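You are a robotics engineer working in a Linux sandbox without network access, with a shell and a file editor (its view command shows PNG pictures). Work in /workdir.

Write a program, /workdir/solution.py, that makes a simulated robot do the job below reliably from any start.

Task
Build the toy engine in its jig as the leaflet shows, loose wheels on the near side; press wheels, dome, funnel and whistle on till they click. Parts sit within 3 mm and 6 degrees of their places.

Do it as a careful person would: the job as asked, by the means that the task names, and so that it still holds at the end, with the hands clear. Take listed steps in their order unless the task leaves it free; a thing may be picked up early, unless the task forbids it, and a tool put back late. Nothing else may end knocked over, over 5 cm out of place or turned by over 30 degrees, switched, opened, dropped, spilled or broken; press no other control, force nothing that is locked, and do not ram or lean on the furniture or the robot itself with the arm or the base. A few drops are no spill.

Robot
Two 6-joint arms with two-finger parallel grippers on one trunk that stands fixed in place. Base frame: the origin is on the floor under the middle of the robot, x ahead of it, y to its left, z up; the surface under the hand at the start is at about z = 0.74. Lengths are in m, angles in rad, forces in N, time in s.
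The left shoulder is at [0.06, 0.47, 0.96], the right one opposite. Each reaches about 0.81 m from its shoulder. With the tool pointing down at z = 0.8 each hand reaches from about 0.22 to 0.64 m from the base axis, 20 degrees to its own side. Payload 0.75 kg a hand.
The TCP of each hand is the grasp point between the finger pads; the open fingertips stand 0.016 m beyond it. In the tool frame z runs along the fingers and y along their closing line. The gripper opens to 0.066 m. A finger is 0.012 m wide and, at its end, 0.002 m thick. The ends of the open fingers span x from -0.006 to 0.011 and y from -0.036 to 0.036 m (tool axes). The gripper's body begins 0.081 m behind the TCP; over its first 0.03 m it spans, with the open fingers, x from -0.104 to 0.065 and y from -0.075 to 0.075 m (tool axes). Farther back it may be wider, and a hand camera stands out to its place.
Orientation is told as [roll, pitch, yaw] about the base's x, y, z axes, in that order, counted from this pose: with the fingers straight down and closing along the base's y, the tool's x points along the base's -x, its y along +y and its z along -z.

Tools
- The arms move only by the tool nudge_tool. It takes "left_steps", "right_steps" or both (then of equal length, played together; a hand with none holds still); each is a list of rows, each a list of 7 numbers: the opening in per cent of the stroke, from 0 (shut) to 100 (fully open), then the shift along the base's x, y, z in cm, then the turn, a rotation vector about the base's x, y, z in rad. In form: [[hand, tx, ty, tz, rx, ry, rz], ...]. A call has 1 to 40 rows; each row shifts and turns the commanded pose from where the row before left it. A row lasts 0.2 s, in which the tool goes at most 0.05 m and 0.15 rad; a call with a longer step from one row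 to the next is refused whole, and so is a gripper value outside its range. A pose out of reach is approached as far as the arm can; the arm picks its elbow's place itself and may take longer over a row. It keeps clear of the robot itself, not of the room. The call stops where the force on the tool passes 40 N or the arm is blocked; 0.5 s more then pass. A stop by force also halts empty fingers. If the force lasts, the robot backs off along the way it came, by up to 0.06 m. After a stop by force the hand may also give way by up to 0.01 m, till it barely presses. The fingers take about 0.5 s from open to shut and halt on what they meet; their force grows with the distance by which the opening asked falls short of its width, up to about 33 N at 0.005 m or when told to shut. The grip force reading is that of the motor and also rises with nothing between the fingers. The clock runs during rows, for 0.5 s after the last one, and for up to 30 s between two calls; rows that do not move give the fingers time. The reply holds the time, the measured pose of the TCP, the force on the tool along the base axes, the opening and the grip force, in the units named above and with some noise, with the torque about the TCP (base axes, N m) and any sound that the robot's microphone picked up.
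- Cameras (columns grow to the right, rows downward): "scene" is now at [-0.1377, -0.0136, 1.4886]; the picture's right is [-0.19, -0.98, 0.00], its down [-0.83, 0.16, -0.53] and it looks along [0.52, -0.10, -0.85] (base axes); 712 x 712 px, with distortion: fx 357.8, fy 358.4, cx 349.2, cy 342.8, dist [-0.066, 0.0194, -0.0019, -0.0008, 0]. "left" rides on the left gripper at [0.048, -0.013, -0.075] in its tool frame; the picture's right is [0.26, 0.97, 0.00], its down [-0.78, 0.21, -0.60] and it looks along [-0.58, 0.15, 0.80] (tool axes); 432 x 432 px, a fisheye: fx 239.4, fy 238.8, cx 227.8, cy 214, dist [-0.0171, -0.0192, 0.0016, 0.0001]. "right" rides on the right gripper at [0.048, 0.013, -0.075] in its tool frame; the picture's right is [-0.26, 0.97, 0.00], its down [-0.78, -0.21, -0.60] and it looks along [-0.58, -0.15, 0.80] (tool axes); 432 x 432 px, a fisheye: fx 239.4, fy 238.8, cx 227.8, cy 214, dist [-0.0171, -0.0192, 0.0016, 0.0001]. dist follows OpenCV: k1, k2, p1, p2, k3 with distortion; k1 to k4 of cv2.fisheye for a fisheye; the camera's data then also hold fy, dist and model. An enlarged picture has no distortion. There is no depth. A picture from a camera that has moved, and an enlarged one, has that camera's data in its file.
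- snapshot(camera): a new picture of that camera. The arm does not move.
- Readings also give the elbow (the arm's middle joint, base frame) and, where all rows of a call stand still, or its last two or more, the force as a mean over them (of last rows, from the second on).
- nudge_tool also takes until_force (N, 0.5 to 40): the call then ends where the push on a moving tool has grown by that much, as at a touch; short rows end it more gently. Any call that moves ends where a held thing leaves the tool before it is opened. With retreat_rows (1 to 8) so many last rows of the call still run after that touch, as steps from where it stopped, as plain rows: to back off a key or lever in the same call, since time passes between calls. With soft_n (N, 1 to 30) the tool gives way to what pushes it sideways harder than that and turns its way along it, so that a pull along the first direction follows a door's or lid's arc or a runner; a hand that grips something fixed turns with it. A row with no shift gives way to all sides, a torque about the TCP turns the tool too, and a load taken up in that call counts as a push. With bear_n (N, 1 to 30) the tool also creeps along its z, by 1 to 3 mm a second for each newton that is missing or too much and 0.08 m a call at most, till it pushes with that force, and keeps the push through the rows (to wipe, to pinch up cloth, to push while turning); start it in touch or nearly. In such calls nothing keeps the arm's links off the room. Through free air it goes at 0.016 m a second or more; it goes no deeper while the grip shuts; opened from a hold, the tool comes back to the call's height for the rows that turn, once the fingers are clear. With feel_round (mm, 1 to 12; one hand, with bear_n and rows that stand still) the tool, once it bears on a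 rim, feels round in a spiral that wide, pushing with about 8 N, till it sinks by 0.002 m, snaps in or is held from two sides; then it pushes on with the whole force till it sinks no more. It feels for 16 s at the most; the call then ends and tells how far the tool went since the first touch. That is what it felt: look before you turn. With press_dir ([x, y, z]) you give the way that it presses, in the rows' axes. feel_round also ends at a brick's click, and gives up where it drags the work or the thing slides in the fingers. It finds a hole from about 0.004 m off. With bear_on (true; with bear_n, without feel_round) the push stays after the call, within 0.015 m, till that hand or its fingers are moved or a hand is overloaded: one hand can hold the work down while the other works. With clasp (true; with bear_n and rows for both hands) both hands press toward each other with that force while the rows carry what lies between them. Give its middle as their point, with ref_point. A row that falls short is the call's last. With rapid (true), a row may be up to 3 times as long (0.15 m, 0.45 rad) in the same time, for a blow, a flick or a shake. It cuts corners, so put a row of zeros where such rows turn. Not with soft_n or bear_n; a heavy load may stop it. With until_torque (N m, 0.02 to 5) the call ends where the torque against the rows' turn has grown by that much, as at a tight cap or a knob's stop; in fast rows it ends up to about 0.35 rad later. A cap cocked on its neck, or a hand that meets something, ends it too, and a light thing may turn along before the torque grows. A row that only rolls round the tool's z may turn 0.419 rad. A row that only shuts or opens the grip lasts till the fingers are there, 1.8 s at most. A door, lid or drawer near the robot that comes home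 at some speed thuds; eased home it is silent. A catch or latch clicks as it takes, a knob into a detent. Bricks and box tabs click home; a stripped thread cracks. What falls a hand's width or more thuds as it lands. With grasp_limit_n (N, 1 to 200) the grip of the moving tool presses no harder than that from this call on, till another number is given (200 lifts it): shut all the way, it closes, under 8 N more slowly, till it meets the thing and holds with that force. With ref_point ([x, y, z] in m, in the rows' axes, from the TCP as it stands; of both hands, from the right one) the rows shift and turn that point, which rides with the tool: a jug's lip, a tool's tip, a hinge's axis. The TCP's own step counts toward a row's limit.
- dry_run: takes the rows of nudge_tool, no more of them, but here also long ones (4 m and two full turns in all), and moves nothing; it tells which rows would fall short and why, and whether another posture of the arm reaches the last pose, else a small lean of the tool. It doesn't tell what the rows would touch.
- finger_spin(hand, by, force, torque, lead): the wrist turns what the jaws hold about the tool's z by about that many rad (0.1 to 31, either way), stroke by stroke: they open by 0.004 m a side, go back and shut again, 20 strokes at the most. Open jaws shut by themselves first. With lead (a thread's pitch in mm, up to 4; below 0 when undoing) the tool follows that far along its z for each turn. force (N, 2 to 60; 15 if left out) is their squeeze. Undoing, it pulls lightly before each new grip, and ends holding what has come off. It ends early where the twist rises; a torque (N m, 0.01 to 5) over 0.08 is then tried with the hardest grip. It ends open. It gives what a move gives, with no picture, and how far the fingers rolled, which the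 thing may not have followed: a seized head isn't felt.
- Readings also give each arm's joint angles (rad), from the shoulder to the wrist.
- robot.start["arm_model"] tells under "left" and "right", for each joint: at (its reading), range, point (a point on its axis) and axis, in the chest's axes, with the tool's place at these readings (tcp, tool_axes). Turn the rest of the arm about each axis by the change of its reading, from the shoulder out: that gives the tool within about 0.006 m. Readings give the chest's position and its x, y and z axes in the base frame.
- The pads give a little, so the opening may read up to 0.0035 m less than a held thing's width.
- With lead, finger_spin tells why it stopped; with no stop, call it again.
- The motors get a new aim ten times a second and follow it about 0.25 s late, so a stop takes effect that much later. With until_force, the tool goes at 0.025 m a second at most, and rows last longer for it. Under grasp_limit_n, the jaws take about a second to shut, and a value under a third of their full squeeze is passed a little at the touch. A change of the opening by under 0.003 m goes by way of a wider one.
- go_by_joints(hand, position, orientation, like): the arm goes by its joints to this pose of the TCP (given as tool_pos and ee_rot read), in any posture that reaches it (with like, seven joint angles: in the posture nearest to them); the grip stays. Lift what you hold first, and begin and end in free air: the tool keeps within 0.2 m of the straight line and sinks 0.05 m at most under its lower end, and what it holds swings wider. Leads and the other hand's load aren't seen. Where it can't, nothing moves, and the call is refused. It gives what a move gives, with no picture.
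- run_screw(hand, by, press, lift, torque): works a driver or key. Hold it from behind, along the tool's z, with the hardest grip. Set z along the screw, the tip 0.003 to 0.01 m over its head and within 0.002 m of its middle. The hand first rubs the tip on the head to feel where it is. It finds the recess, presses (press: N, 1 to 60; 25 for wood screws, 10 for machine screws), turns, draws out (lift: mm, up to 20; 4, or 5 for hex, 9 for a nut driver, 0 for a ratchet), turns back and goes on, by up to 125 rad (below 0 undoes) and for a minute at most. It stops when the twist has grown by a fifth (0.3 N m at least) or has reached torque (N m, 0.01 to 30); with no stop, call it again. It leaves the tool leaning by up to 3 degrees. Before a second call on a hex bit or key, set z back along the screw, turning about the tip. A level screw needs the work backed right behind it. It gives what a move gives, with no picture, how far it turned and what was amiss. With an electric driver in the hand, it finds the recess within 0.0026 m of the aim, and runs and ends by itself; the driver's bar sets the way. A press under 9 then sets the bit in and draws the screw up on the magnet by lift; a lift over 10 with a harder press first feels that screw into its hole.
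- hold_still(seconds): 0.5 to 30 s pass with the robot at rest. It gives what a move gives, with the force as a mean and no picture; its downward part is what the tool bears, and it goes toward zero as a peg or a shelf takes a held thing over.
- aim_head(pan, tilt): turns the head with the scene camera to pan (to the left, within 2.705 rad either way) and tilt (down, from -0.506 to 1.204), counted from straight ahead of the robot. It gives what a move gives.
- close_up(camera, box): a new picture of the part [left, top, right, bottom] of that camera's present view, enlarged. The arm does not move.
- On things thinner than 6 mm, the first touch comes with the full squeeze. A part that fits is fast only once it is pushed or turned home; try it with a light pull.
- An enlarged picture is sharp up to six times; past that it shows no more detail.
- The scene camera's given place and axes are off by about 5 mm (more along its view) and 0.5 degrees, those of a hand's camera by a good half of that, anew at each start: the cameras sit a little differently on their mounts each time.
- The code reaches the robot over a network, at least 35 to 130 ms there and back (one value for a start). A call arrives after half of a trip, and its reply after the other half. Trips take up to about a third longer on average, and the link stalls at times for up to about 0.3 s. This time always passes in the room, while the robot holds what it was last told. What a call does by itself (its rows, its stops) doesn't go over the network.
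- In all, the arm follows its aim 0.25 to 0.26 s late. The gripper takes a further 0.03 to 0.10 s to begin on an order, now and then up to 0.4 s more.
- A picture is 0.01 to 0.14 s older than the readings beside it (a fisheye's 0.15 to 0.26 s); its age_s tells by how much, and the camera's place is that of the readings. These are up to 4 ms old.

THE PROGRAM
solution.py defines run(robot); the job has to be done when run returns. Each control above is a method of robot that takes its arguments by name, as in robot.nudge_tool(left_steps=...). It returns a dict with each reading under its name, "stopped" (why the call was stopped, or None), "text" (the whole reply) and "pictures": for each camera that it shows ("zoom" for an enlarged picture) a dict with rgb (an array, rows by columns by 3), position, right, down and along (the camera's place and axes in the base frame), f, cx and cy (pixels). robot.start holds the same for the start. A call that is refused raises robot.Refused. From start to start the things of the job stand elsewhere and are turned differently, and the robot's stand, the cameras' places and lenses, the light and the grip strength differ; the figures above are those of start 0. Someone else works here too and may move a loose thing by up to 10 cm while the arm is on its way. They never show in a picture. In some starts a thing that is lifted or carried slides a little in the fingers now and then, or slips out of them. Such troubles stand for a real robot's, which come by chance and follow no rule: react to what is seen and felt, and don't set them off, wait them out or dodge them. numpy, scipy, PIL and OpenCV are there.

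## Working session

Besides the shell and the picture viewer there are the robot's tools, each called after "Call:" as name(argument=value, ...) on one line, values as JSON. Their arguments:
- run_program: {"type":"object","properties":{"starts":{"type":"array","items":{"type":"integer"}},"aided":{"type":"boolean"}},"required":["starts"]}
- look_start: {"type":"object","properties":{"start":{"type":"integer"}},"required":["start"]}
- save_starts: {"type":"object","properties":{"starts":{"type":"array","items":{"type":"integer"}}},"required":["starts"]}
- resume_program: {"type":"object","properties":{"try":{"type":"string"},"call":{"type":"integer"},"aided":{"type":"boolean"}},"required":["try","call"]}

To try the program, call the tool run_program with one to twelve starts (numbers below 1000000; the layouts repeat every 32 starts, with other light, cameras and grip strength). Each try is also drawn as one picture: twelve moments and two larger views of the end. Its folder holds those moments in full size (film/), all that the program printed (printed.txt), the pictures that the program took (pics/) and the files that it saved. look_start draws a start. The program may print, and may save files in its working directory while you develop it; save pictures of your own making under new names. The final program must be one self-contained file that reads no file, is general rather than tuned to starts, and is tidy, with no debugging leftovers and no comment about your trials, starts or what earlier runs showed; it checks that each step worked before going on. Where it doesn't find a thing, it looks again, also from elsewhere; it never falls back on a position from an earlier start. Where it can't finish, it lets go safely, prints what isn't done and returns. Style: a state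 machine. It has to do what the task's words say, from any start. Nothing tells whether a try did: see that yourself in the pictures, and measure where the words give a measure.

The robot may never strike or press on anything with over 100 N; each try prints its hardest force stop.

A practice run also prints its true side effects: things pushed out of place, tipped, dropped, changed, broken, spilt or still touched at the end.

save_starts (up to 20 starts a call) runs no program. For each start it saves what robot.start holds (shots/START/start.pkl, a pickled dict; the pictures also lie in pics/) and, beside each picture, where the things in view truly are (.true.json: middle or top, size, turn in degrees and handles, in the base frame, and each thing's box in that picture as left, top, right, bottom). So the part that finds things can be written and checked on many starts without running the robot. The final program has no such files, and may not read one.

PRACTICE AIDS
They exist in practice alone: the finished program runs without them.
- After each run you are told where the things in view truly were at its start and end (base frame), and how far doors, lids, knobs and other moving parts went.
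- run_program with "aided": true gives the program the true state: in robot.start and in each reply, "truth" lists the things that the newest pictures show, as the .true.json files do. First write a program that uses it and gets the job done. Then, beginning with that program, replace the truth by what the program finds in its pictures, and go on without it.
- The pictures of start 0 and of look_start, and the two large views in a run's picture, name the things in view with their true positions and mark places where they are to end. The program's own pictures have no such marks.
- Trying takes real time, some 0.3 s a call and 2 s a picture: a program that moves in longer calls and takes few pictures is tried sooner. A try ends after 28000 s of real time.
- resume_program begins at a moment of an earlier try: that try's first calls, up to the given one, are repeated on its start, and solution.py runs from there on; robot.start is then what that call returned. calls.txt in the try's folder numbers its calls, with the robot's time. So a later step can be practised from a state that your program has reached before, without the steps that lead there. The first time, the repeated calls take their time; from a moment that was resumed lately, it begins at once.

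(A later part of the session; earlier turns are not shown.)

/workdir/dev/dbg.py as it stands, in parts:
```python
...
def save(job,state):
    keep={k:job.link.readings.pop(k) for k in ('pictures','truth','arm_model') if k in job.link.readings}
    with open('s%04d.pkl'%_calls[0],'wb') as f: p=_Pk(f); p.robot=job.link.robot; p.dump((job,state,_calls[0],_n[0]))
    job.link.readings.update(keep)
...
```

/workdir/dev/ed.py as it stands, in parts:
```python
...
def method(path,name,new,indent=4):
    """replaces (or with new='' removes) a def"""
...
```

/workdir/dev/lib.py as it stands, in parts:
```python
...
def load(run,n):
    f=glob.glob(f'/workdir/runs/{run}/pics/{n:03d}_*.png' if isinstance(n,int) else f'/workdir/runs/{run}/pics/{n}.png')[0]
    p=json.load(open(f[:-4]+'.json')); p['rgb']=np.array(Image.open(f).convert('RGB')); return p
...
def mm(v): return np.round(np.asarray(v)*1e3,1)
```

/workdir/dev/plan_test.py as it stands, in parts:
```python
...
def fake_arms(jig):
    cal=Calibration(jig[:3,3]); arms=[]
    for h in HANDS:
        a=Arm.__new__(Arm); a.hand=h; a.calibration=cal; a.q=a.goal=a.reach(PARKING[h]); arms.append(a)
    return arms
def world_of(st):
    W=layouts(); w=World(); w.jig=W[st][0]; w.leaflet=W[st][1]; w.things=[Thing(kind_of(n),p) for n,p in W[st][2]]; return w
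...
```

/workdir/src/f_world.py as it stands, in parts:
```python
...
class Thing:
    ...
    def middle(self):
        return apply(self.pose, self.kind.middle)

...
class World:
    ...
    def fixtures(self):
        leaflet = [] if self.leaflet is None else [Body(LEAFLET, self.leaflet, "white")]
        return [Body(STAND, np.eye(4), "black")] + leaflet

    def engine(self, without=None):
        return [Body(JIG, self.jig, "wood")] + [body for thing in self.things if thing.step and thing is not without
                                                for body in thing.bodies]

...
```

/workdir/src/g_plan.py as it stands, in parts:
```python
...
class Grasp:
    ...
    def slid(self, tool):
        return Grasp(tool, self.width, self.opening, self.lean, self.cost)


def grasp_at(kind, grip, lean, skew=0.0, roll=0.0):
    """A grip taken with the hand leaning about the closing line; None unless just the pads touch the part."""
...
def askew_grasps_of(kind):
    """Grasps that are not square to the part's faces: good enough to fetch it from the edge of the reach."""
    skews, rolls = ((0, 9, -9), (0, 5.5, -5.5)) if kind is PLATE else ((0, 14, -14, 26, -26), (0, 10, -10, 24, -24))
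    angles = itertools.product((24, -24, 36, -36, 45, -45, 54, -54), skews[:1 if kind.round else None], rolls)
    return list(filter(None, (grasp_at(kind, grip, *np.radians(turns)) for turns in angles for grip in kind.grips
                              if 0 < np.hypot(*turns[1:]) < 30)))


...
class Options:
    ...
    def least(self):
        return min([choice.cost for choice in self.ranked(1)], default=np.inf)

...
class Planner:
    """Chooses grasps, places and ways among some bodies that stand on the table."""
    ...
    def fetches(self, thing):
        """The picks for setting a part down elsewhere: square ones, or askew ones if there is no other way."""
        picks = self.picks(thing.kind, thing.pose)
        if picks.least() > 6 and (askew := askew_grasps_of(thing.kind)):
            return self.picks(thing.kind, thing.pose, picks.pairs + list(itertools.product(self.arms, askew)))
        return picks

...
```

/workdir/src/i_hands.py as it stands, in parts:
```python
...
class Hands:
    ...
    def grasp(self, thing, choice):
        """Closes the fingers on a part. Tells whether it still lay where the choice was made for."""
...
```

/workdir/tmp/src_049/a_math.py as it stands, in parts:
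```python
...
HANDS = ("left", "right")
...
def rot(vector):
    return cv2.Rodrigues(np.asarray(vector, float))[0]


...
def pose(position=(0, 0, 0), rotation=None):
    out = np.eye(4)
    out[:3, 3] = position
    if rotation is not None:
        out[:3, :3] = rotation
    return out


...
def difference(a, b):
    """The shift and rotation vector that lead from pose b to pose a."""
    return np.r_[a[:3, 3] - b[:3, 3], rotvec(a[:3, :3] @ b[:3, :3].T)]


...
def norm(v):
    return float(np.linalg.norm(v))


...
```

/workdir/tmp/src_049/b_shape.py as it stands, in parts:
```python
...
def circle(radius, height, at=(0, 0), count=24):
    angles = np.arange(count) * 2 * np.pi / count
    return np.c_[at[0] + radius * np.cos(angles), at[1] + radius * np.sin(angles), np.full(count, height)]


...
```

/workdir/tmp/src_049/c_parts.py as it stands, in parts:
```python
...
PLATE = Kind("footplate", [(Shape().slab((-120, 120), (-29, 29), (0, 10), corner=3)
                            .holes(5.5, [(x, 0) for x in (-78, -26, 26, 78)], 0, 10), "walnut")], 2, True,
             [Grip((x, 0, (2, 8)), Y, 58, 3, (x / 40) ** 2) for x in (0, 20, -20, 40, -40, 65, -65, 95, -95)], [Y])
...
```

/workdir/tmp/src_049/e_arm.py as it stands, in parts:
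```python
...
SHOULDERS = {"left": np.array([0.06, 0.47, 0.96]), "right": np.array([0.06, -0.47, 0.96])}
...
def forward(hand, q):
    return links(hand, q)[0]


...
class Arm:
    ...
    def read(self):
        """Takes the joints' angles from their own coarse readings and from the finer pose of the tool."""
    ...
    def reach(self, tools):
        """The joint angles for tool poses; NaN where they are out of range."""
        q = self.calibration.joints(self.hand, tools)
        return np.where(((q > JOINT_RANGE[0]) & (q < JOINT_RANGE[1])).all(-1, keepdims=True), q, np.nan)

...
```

```bash
cd /workdir; cat > tmp/an.py <<'E'
exec(open('/workdir/dev/lib.py').read())
for st in (8,14):
    log=pickle.load(open(f'/workdir/runs/052_start{st}/log.pkl','rb'))
    for hand in HANDS:
        for mode in range(6):
            L=[l for l in log if l[0]==hand and l[1]==mode]
            if len(L)<30: print(hand,mode,len(L)); continue
            goal=np.array([l[2] for l in L]); q=np.array([l[5] for l in L])
            e=np.diff(q-goal,axis=0)
            te=np.diff([forward(hand,l[5])[:3,3]-forward(hand,l[2])[:3,3] for l in L],axis=0)
            print(st,hand,mode,'dt %.2f'%np.mean([l[6] for l in L]),'joint rms',mm(e[:19].std(0)),mm(e[19:].std(0)),'tcp',mm(te[:19].std(0)),mm(te[19:].std(0)),'abs',mm((q-goal).mean(0)))
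E
python3 tmp/an.py; cat runs/052_start8/o.txt | head
```

```text
8 left 0 dt 0.81 joint rms [1.1 1.2 1.5 6.6 2.9 7.5] [1.5 2.2 3.7 7.7 4.7 8.7] tcp [0.8 0.5 1.1] [0.7 1.1 1.4] abs [ 2.3  0.6 -0.2 -5.4 -0.5 12.1]
8 left 1 dt 0.81 joint rms [1.1 1.1 0.9 5.7 2.7 5.8] [1.4 2.2 3.1 5.4 2.1 6.5] tcp [0.6 0.5 1. ] [0.7 0.6 1.4] abs [  1.   -4.1  -1.6 -10.3   2.9  11.2]
8 left 2 dt 1.21 joint rms [1.4 1.2 1.3 5.  2.6 6.9] [1.5 1.8 1.9 7.7 3.1 9.4] tcp [0.7 0.6 1. ] [0.8 0.6 1.3] abs [ 0.7 -3.1 -2.2  2.5  2.5 -3.1]
8 left 3 dt 1.20 joint rms [1.4 1.7 1.3 4.5 4.3 6.5] [1.4 2.2 2.7 4.9 2.8 6.4] tcp [0.7 0.7 0.9] [0.8 0.7 1.3] abs [ 0.1 -4.7  1.6  2.1  2.2 -3.3]
8 left 4 dt 0.95 joint rms [1.4 1.4 1.3 8.  3.6 6.8] [ 2.   2.4  3.6 10.4  3.7 10.2] tcp [0.7 0.5 1.1] [0.7 1.1 1.6] abs [-0.1 -0.8 -7.5 -8.1  8.6  6.2]
8 left 5 dt 0.79 joint rms [1.4 1.2 1.6 6.5 2.7 7.2] [2.4 2.  2.6 8.5 4.3 9.9] tcp [0.8 0.5 0.9] [0.7 0.9 1.6] abs [ 0.6  0.6 -8.3 -9.5  9.1 10.9]
8 right 0 dt 0.82 joint rms [0.9 1.3 1.  4.4 3.  5.4] [1.9 1.5 2.4 6.5 4.  7.2] tcp [0.6 0.6 1. ] [0.7 0.9 1.4] abs [  0.5   1.    0.  -10.3  -3.3   8.9]
8 right 1 dt 0.80 joint rms [1.3 1.  1.8 8.7 2.4 9.8] [2.1 1.9 3.2 8.  5.  8.1] tcp [0.6 0.5 1. ] [0.9 1.  1.5] abs [ 0.6 -0.4 -5.   8.6  6.6 -8.7]
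8 right 2 dt 1.20 joint rms [1.1 1.3 1.1 6.6 2.  7. ] [1.5 1.9 2.8 6.8 4.1 5.8] tcp [0.7 0.4 1. ] [0.7 1.  1.5] abs [ 2.9  2.  -2.5 -4.1  5.7  2.8]
8 right 3 dt 1.21 joint rms [1.4 1.3 1.2 7.3 3.7 9.1] [1.7 1.4 3.3 6.6 3.1 7.3] tcp [0.5 0.5 0.9] [0.8 1.  1.4] abs [ 1.1 -0.2 -2.1 -1.5  1.4  8.5]
8 right 4 dt 0.95 joint rms [1.3 1.1 2.2 8.  2.4 8.8] [1.5 1.4 2.7 5.  4.  6.1] tcp [0.7 0.6 1.2] [0.8 0.9 1.4] abs [ 0.8 -2.4 -3.3  4.3 -0.3 -0.1]
8 right 5 dt 0.80 joint rms [1.5 1.  1.3 5.5 3.2 5.1] [1.8 2.  3.  6.7 2.7 8. ] tcp [0.7 0.5 0.7] [0.8 0.8 2. ] abs [ 1.3 -0.9 -4.6  0.5  6.1  1.2]
14 left 0 dt 0.84 joint rms [1.2 1.2 1.4 4.1 3.1 6.5] [1.6 2.  3.7 7.7 3.6 9.4] tcp [0.5 0.6 0.9] [0.7 0.6 1.5] abs [ 3.1 -2.1  0.8 -9.9 -4.1 14.2]
14 left 1 dt 0.83 joint rms [ 1.7  1.8  1.9  8.1  3.6 11.3] [2.4 1.7 2.8 7.1 4.4 9.5] tcp [0.8 0.9 1.2] [0.9 0.8 1.1] abs [-2.6 -3.9 -1.1  1.6  2.6 -2.1]
14 left 2 dt 1.25 joint rms [ 1.   1.1  1.7  7.3  2.8 11.6] [1.5 1.9 3.7 7.1 3.2 8.6] tcp [0.5 0.5 0.9] [0.6 0.6 1.2] abs [ 3.3 -1.1 -0.5  1.3 -4.  -4.5]
14 left 3 dt 1.24 joint rms [1.3 1.1 1.9 5.  3.3 7.8] [2.4 2.  4.3 8.  3.4 9.2] tcp [0.5 0.8 1. ] [0.9 0.9 1.7] abs [ 0.1 -2.1 -4.3 -0.5  2.8  1.1]
14 left 4 dt 1.00 joint rms [1.8 1.1 1.4 5.3 2.9 8.2] [2.2 2.2 3.2 7.2 3.7 9.7] tcp [0.7 0.6 0.6] [0.7 1.1 1.5] abs [ 1.7 -1.5 -3.5 -8.2  0.9  5.4]
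14 left 5 dt 0.85 joint rms [1.  1.1 2.3 7.3 3.4 8.5] [2.4 1.4 3.8 6.3 3.8 8.2] tcp [0.5 0.7 1.1] [1.  1.  1.4] abs [ 2.5 -3.4  1.1  3.8 -4.4 -2.3]
14 right 0 dt 0.84 joint rms [1.5 1.2 1.6 8.9 3.  8.9] [2.2 1.7 2.3 7.9 3.6 8.6] tcp [0.6 0.8 1.3] [0.8 0.8 1.3] abs [-4.7 -2.1  2.7 -1.7 -5.8 -0. ]
14 right 1 dt 0.83 joint rms [1.2 1.4 2.4 6.4 3.7 6.7] [2.4 1.9 3.1 7.5 3.6 9.5] tcp [0.7 0.7 1.3] [0.8 0.9 1.4] abs [ 0.4 -0.2 -4.1  1.5  2.7 -0.2]
14 right 2 dt 1.24 joint rms [1.4 1.1 1.5 7.7 3.6 7.8] [1.7 1.3 2.4 5.6 4.  8.7] tcp [0.6 0.7 1.1] [0.8 0.8 1.2] abs [-0.2  1.9 -0.5  3.   5.  -5.6]
14 right 3 dt 1.24 joint rms [1.6 1.2 2.  7.6 3.5 8.2] [2.3 2.5 2.8 8.2 4.9 8.3] tcp [0.7 0.6 0.9] [0.7 0.9 1.7] abs [ 1.  -0.3 -7.5  5.3  7.8 -5.2]
14 right 4 dt 0.98 joint rms [1.8 1.8 2.7 6.1 3.1 5.4] [1.6 2.2 3.1 8.2 3.5 7.9] tcp [0.7 1.  0.9] [0.8 0.9 1.7] abs [ -3.1  -2.3  -7.5  21.7   6.  -22.4]
14 right 5 dt 0.83 joint rms [2.  1.1 2.  7.  4.2 8.6] [2.4 2.3 3.2 6.1 4.  7.2] tcp [0.8 0.8 0.9] [1.  0.7 1.3] abs [-0.8 -3.2 -2.7 10.   4.5 -8. ]
```

```bash
cd /workdir; cat > tmp/an.py <<'E'
exec(open('/workdir/dev/lib.py').read())
R=[]
for st in (8,14):
    log=pickle.load(open(f'/workdir/runs/052_start{st}/log.pkl','rb'))
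    for hand in HANDS:
        for mode in range(6):
            L=[l for l in log if l[0]==hand and l[1]==mode]
            for a,b,c in zip(L,L[1:],L[2:]):
                R.append((c[2]-b[2],c[3],b[3],c[5]-b[5],c[4]-b[4],(b[5]-b[2])-(a[5]-a[2]),a[3]))
dg,s,sp,dq,da,ep,spp=[np.array(c) for c in zip(*R)]
e=dq-dg
for j in range(6):
    rev=s[:,j]!=sp[:,j]; z=dg[:,j]==0; prev=sp[:,j]!=spp[:,j]
    print(j,'rev: mean',mm((e[rev,j]*s[rev,j]).mean()),'sd',mm((e[rev,j]*s[rev,j]).std()),'| same after rev: mean',mm((e[:,j]*s[:,j])[~rev&~z&prev].mean()),'sd',mm((e[:,j]*s[:,j])[~rev&~z&prev].std()),'| same: mean',mm((e[:,j]*s[:,j])[~rev&~z&~prev].mean()),'sd',mm((e[:,j]*s[:,j])[~rev&~z&~prev].std()),'| zero sd',mm(e[z,j].std()),'autocorr %.2f'%np.corrcoef(e[:,j],ep[:,j])[0,1])
print(np.corrcoef(e.T).round(2))
# regress on the aims of all joints, sides
A=np.c_[da,(s-sp)*1e-3]
for j in range(6):
    c=np.linalg.lstsq(A,dq[:,j],rcond=None)[0]; print(j,c.round(2),'res',mm((dq[:,j]-A@c).std()))
E
python3 tmp/an.py
```

```text
0 rev: mean -0.1 sd 2.0 | same after rev: mean 0.2 sd 1.5 | same: mean -0.1 sd 1.5 | zero sd 1.0 autocorr -0.33
1 rev: mean -1.7 sd 1.7 | same after rev: mean 0.1 sd 1.4 | same: mean -0.1 sd 1.2 | zero sd 1.0 autocorr -0.18
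2 rev: mean -1.6 sd 2.7 | same after rev: mean -0.4 sd 2.6 | same: mean -0.8 sd 2.5 | zero sd 1.9 autocorr -0.19
3 rev: mean 0.3 sd 7.6 | same after rev: mean 2.2 sd 6.3 | same: mean -1.3 sd 6.3 | zero sd 6.6 autocorr -0.38
4 rev: mean -1.1 sd 3.5 | same after rev: mean 0.5 sd 3.3 | same: mean -0.1 sd 3.6 | zero sd 2.5 autocorr -0.37
5 rev: mean 2.4 sd 7.9 | same after rev: mean 0.1 sd 7.9 | same: mean 0.9 sd 8.2 | zero sd nan autocorr -0.41
[[ 1.    0.01  0.04 -0.31 -0.01  0.26]
 [ 0.01  1.   -0.32  0.02  0.25  0.06]
 [ 0.04 -0.32  1.    0.05 -0.34 -0.13]
 [-0.31  0.02  0.05  1.   -0.01 -0.82]
 [-0.01  0.25 -0.34 -0.01  1.    0.06]
 [ 0.26  0.06 -0.13 -0.82  0.06  1.  ]]
0 [ 0.92 -0.02 -0.02 -0.    0.02  0.03 -2.01  0.32  0.01  0.2  -0.19 -0.35] res 1.7
1 [  0.02   0.88  -0.07  -0.    -0.01  -0.    -0.06 -11.59   0.41   0.24  -0.1    0.02] res 1.3
2 [-0.06 -0.08  0.71  0.07 -0.03  0.06  0.27  1.32 -3.49 -0.35  0.36 -0.45] res 2.1
3 [-0.04 -0.09 -0.06  0.88  0.03 -0.03 -0.14  1.58  0.41 -1.84 -0.24  0.57] res 6.9
4 [-0.01  0.13  0.05  0.01  0.93  0.1   0.24 -2.01 -0.34 -0.04 -2.6  -0.48] res 3.4
5 [-0.14  0.11 -0.17 -0.05 -0.08  1.03  0.8  -2.33  1.2   1.4   0.21 -2.44] res 7.8
numpy/_core/_methods.py:222: RuntimeWarning: Degrees of freedom <= 0 for slice
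  ret = _var(a, axis=axis, dtype=dtype, out=out, ddof=ddof,
numpy/_core/_methods.py:180: RuntimeWarning: invalid value encountered in divide
  arrmean = um.true_divide(arrmean, div, out=arrmean,
numpy/_core/_methods.py:214: RuntimeWarning: invalid value encountered in scalar divide
  ret = ret.dtype.type(ret / rcount)
```

```bash
cd /workdir; cat > tmp/an.py <<'E'
exec(open('/workdir/dev/lib.py').read())
D=[]
for st in (8,14,4):
    log=pickle.load(open(f'/workdir/runs/051_start{st}/log.pkl','rb'))
    D+=[np.r_[b[5]-a[5],difference(forward(b[0],b[5]),forward(a[0],a[5]))] for a,b in zip(log,log[1:]) if b[6]==1]
print(mm(np.std(D,0)))
D=[]
for st in (8,14):
    log=pickle.load(open(f'/workdir/runs/052_start{st}/log.pkl','rb'))
    for hand in HANDS:
        for mode in range(6):
            L=[l for l in log if l[0]==hand and l[1]==mode]
            D.append([difference(forward(hand,l[5]),forward(hand,l[2])) for l in L])
D=np.array(D)
for lag in (1,2,3,5,8,15,30): print(lag,mm((D[:,lag:]-D[:,:-lag]).reshape(-1,6).std(0)))
E
python3 tmp/an.py; tail -3 runs/052_start8/calls.txt | cut -c1-300
```

```text
[0.5 0.9 1.3 1.5 1.2 2.3 0.3 0.3 0.6 1.5 1.4 1.5]
1 [0.7 0.8 1.3 4.5 3.8 3.7]
2 [0.9 0.9 1.5 5.2 4.3 4. ]
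3 [0.9 0.9 1.7 5.6 4.5 4.3]
5 [0.9 1.  1.9 5.9 4.8 4.5]
8 [1.  1.  1.8 5.8 4.9 4.6]
15 [1.  1.  1.7 5.3 4.3 4.2]
30 [1.  1.2 2.  6.  4.4 4.6]
506 525.1 s nudge_tool
507 525.9 s nudge_tool
508 532.5 s nudge_tool
```

```bash
cd /workdir; cat dev/plan_test.py; cat dev/reach.py; cat dev/st.py; ls shots tmp | head -80
```

```text
exec(open('/workdir/dev/lib.py').read())
def layouts():
    S,W=pickle.load(open('/workdir/tmp/col.pkl','rb')); W=dict(W)
    for f in sorted(glob.glob('/workdir/runs/*/world.pkl')): W[int(f.split('/')[-2].split('start')[1])%32]=pickle.load(open(f,'rb'))
    return W
def fake_arms(jig):
    cal=Calibration(jig[:3,3]); arms=[]
    for h in HANDS:
        a=Arm.__new__(Arm); a.hand=h; a.calibration=cal; a.q=a.goal=a.reach(PARKING[h]); arms.append(a)
    return arms
def world_of(st):
    W=layouts(); w=World(); w.jig=W[st][0]; w.leaflet=W[st][1]; w.things=[Thing(kind_of(n),p) for n,p in W[st][2]]; return w
def lean(c): return round(np.degrees(np.arccos(-c.tool[2,2])))
def why(w,arms,t,step):
    pl=Planner(w,arms,w.bodies(t)); picks,fits=pl.fetches(t),pl.fits(step)
    return f'[at {t.middle[:2]} picks {np.isfinite(picks.bounds).sum()}/{len(picks.ranked(3))} fits {np.isfinite(fits.bounds).sum()}/{len(fits.ranked(3))}]'
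def simulate(w,arms):
    out=[]
    for step in STEPS:
        if step.kind is KEEPER and step.y>0:
            for s in STEPS[3:6]:
                c=Planner(w,arms,w.fixtures()+w.loose()+[b for t in w.things if t.step and t.step.y!=s.y for b in t.bodies]+[Body(JIG,w.jig)]).pinches(s)
                out.append('PINCH NOPLAN' if c is None else f'pinch {c.arm.hand[0]}{lean(c)} {c.cost:.1f}')
        for n in range(12):
            c=[t for t in w.things if t.kind is step.kind and not t.step]
            if not c: out.append(step.kind.name+' none'); break
            t0=time.time(); ahead=plan_ahead(w,arms,step) if step in (STEPS[0],STEPS[6],STEPS[11]) else None; p=ahead or plan_step(w,arms,step)
            if p is None or n==11: t=c[0]; out.append(f'{step} NOPLAN '+why(w,arms,t,step)); t.step=step; t.pose=w.jig@step.place; break
            t=p.thing
            out.append(f'{t.kind.name[:3]} {p.pick.arm.hand[0]}{lean(p.pick)}>{lean(p.put)} {p.pick.cost:.1f}+{p.put.cost:.1f}'+('' if p.step else f' RAKE {p.raked.kind.name} {mm(p.put.place[:2,3]-p.pick.place[:2,3]).round()}' if p.raked else ' AHEAD' if ahead else ' REL' if t.kind is step.kind else ' CLEAR')+(' %.0fs'%(time.time()-t0) if time.time()-t0>4 else ''))
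            if p.step: t.step=step; t.pose=w.jig@step.place; break
            if p.raked:
                d=p.put.place[:3,3]-p.pick.place[:3,3]; u=unit(d); front=(p.put.place[:3,3]@u)+.12
                for o in sorted(w.loose_things(),key=lambda o:o.middle@u):
                    r=o.middle-p.pick.place[:3,3]; cs=apply(o.pose,o.kind.corners)@u
                    if o is not t and r@u>0 and abs(np.cross(u,r)[2])<.04 and cs.min()<front: k=front-cs.min(); o.pose=shifted(o.pose,u*k); front=cs.max()+k
                p.raked.relays+=1
            else: t.pose=p.put.place; t.relays+=1
    return out
if __name__=='__main__':
  t0=time.time(); print({k.name:len(grasps_of(k)) for k in KINDS},'%.1fs'%(time.time()-t0))
  for st in map(int,sys.argv[1:]):
    w=world_of(st); arms=fake_arms(w.jig); t0=time.time(); out=simulate(w,arms)
    print(st,w.jig[:2,3],'%.0fs'%(time.time()-t0),'rel',sum('REL' in o for o in out),'ahead',sum('AHEAD' in o for o in out),'clear',sum('CLEAR' in o for o in out),'; '.join(o for o in out if 'NOPLAN' in o or 'RAKE' in o or 'CLEAR' in o or 'AHEAD' in o or 'none' in o or max(map(float,__import__('re').findall(r'\d+\.\d',o)))>3.5) if os.environ.get('Q') else '; '.join(out),flush=True)
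"""random + local search for the grasp with the most room on a stuck part"""
exec(open('/workdir/dev/plan_test.py').read().split("if __name__")[0])
from scipy.optimize import minimize
def room_q(q):
    return (np.minimum(q-JOINT_RANGE[0],JOINT_RANGE[1]-q)-(0.06,0.02,0.15,0.06,0.03,0.06)).min()
def explore(w,arms,t,n=6000):
    pl=Planner(w,arms,w.fixtures()+w.engine()); rnd=np.random.default_rng(0); res=[]; k=t.kind
    for arm in arms:
      for gi,grip in enumerate(k.grips):
        def tool_of(p,sym):
            lean,skew,roll=p; across=np.cross(grip.closing,Z); ask=rot(Z*skew)@rot(across*roll)
            c,a=ask@grip.closing,ask@rot(grip.closing*lean)@-Z; turn=np.c_[np.cross(c,a),c,a]
            pt=grip.point(lean)+Z*(len(grip.band)-1)*grip.width/2*abs(np.tan(roll))
            return t.pose@sym@pose(pt-turn@(PAD_MIDDLE,0,FINGERTIP-grip.depth),turn)
        gap=min(66,round(grip.width/MM)+9); cl=hand_cluster(gap)
        def merit(p,sym):
            T=tool_of(p,sym); q=arm.calibration.joints(arm.hand,T)
            if not np.isfinite(q).all() or room_q(q)<0: return -1
            r,h=pl.clearance(arm,cl,q,0.012); return min(r,h+0.008)
        for name,sk,ro in (('square',0,0),('askew',0 if k.round else .45,.42)):
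            best=(-1,None,None)
            for _ in range(n//len(k.grips)):
                p=rnd.uniform(-1,1,3)*(1.35,sk,ro); sym=pose(rotation=rot(Z*rnd.uniform(0,7))) if k.round else k.symmetries[rnd.integers(k.turns)]
                m=merit(p,sym)
                if m>best[0]: best=(m,p,sym)
            if best[0]>-.004: 
                T=tool_of(*best[1:]); print('   ',arm.hand,'grip',gi,name,'room %.1f'%(best[0]*1e3),np.degrees(best[1]).round(),'az %.0f'%np.degrees(np.arctan2(T[1,2],T[0,2])),'q',arm.calibration.joints(arm.hand,T),flush=True)
if __name__=='__main__':
  for st in map(int,sys.argv[1:]):
    w=world_of(st); arms=fake_arms(w.jig); bare=Planner(w,arms,w.fixtures()+w.engine())
    for t in w.things:
        c=bare.fetches(t).least()
        if c>5:
            print(st,t.kind.name,mm(apply(inv(w.jig),t.middle)[:2]).round(),'yaw %.0f'%np.degrees(np.arctan2(t.pose[1,0],t.pose[0,0])),'cost %.1f'%c,flush=True); explore(w,arms,t)
"""loads a saved job state offline: exec this, then job=state('045_start4',391)"""
exec(open('/workdir/dev/lib.py').read())
def mm(v): return np.round(np.asarray(v)*1e3,1)
def state(run,call):
    refs={('kind',k.name):k for k in {s.kind for s in STEPS}}; refs.update({('step',i):s for i,s in enumerate(STEPS)})
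    f=min(glob.glob(f'/workdir/runs/{run}/s0*.pkl')+glob.glob(f'/workdir/runs/{run}/s1*.pkl'),key=lambda f:abs(int(f[-8:-4])-call))
    u=type('U',(pickle.Unpickler,),dict(persistent_load=lambda s,k: None if k=='robot' else globals()[k[1]] if k[0]=='class' else refs[tuple(k)]))(open(f,'rb'))
    return u.load()[0]
shots:
0
1
10
11
12
13
14
15
2
3
4
5
6
7
8
9

tmp:
Ts.pkl
a.jpg
a.txt
an.py
b.jpg
b.txt
col.pkl
colc.pkl
e.py
fing.pkl
fing3.pkl
g168.png
g61.png
h_skills_old.py
jigfits.pkl
jigpos.py
lay.py
load.txt
m.png
m1.png
mon.sh
mon.txt
plan.txt
prof.py
r1.py
reach.txt
s1.py
s2.py
s3.py
s4.py
src_042
src_047
src_049
src_old
t.py
why.py
why2.py
why3.py
why4.py
```

```bash
cd /workdir; cat > tmp/an.py <<'E'
exec(open('/workdir/dev/plan_test.py').read().split("if __name__")[0])
im=np.full((700,1500,3),255,np.uint8); im2=im.copy()
col={'axle':(255,0,0),'wheel':(255,120,120),'keeper':(120,60,0),'buffer beam':(220,180,0),'footplate':(60,30,0),'boiler':(0,160,0),'smokebox':(0,0,0),'cab':(0,0,255),'roof':(160,160,160),'dome':(255,200,100),'funnel':(100,0,100),'whistle':(255,0,255)}
for st in range(16):
    w=world_of(st); arms=fake_arms(w.jig); bare=Planner(w,arms,w.fixtures()+w.engine()); out=[]
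    for t in w.things:
        d=min(norm((t.middle-s)[:2]) for s in SHOULDERS.values()); r=t.middle-w.jig[:3,3]
        cv2.circle(im,(int(750-t.middle[1]*1100),int(900-t.middle[0]*1100)),4,col[t.kind.name],-1)
        cv2.circle(im2,(int(750-r[1]*1100),int(350-r[0]*1100)),4,col[t.kind.name],-1)
        if d>0.6:
            c=bare.fetches(t).least()
            if c>3.5: out.append('%s (%d,%d) d%.3f c%.1f'%(t.kind.name,r[0]*1e3,r[1]*1e3,d,c))
    print(st,w.jig[:2,3],len(w.things),'; '.join(out),flush=True)
for s in SHOULDERS.values():
    for r in (.6,.7): cv2.circle(im,(int(750-s[1]*1100),int(900-s[0]*1100)),int(r*1100),(200,200,200),1)
cv2.rectangle(im2,(750-165,350-33),(750+165,350+33),(0,0,0),1)
Image.fromarray(cv2.resize(np.vstack([im,im2[60:640]]),None,fx=.8,fy=.8,interpolation=cv2.INTER_AREA)).save('/workdir/tmp/m.png')
E
python3 tmp/an.py
```

```text
0 [ 0.48 -0.2 ] 19 
1 [ 0.53 -0.  ] 19 wheel (117,76) d0.711 cinf; buffer beam (56,50) d0.677 cinf
2 [0.43 0.05] 19 
3 [ 0.54 -0.04] 19 buffer beam (75,0) d0.698 cinf
4 [ 0.44 -0.15] 19 
5 [0.43 0.04] 19 
6 [ 0.48 -0.  ] 19 boiler (165,-31) d0.732 c3.8; buffer beam (75,-8) d0.676 cinf
7 [0.47 0.1 ] 19 
8 [ 0.43 -0.05] 18 
9 [ 0.43 -0.11] 19 
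10 [ 0.48 -0.09] 19 boiler (168,-5) d0.696 cinf; buffer beam (137,98) d0.727 cinf
11 [0.43 0.05] 19 
12 [ 0.49 -0.01] 19 keeper (319,166) d0.812 cinf; dome (73,30) d0.673 cinf
13 [ 0.43 -0.05] 19 
14 [ 0.49 -0.11] 19 wheel (104,51) d0.675 c4.6
15 [ 0.48 -0.  ] 19 
```

View /workdir/tmp/m.png

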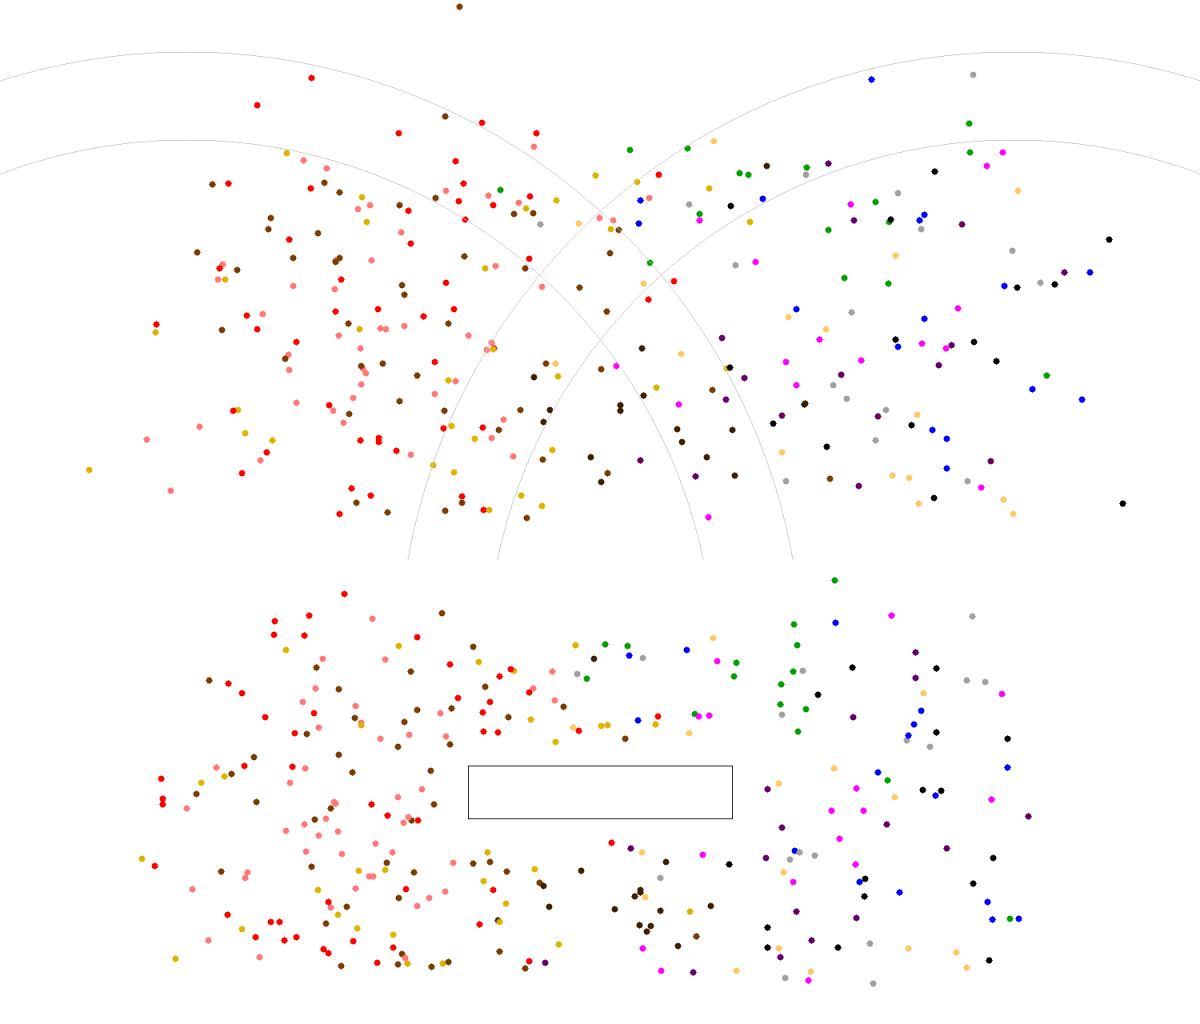

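```bash
cd /workdir; cat dev/ed.py; rm -rf tmp/src_050; cp -r src tmp/src_050; cat > tmp/e.py <<'E'
import sys; sys.path.insert(0,'/workdir/dev')
from ed import *
method('g','askew_grasps_of','''def askew_grasps_of(kind):
    """More grasps, at any lean and not all square to the part's faces: good enough to fetch it from the edge of the reach."""
    random, grasps = np.random.default_rng(0), []
    for _ in range(900):
        lean = random.choice((1, -1)) * random.uniform(15, 70 if random.random() < 0.8 else 110)
        skew, roll = random.uniform(-1, 1, 2) * ((9, 5.5) if kind is PLATE else (26, 24)) * (random.random() < 0.75)
        grasps.append(grasp_at(kind, random.choice(kind.grips), *np.radians((lean, skew * (not kind.round), roll))))
    grasps = list(filter(None, grasps))
    return [grasp.slid(kind.round and pose(rotation=rot(Z * random.uniform(0, 1))) @ grasp.tool) if kind.round else grasp for grasp in grasps]
''')
E
sed -n 1,5p dev/ed.py >/dev/null
```

```text
def sub(path,old,new,count=1):
    p='/workdir/src/'+[f for f in __import__('os').listdir('/workdir/src') if f.startswith(path)][0] if '/' not in path else path
    s=open(p).read()
    assert s.count(old)>=1,('missing',path,old[:60])
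    assert count!=1 or s.count(old)==1,('ambiguous',path,old[:60])
    open(p,'w').write(s.replace(old,new))
def method(path,name,new,indent=4):
    """replaces (or with new='' removes) a def"""
    import re,os
    p='/workdir/src/'+[f for f in os.listdir('/workdir/src') if f.startswith(path)][0]
    s=open(p).read(); pad=' '*indent
    m=list(re.finditer(r'^%sdef %s\(.*\n(?:(?:%s .*)?\n)*'%(pad,name,pad),s,flags=re.M)); assert len(m)==1,(name,len(m)); m=m[0]
    tail='\n'*(len(m.group())-len(m.group().rstrip('\n')))
    open(p,'w').write(s[:m.start()]+(new.strip('\n')+tail if new else '')+s[m.end():])
```

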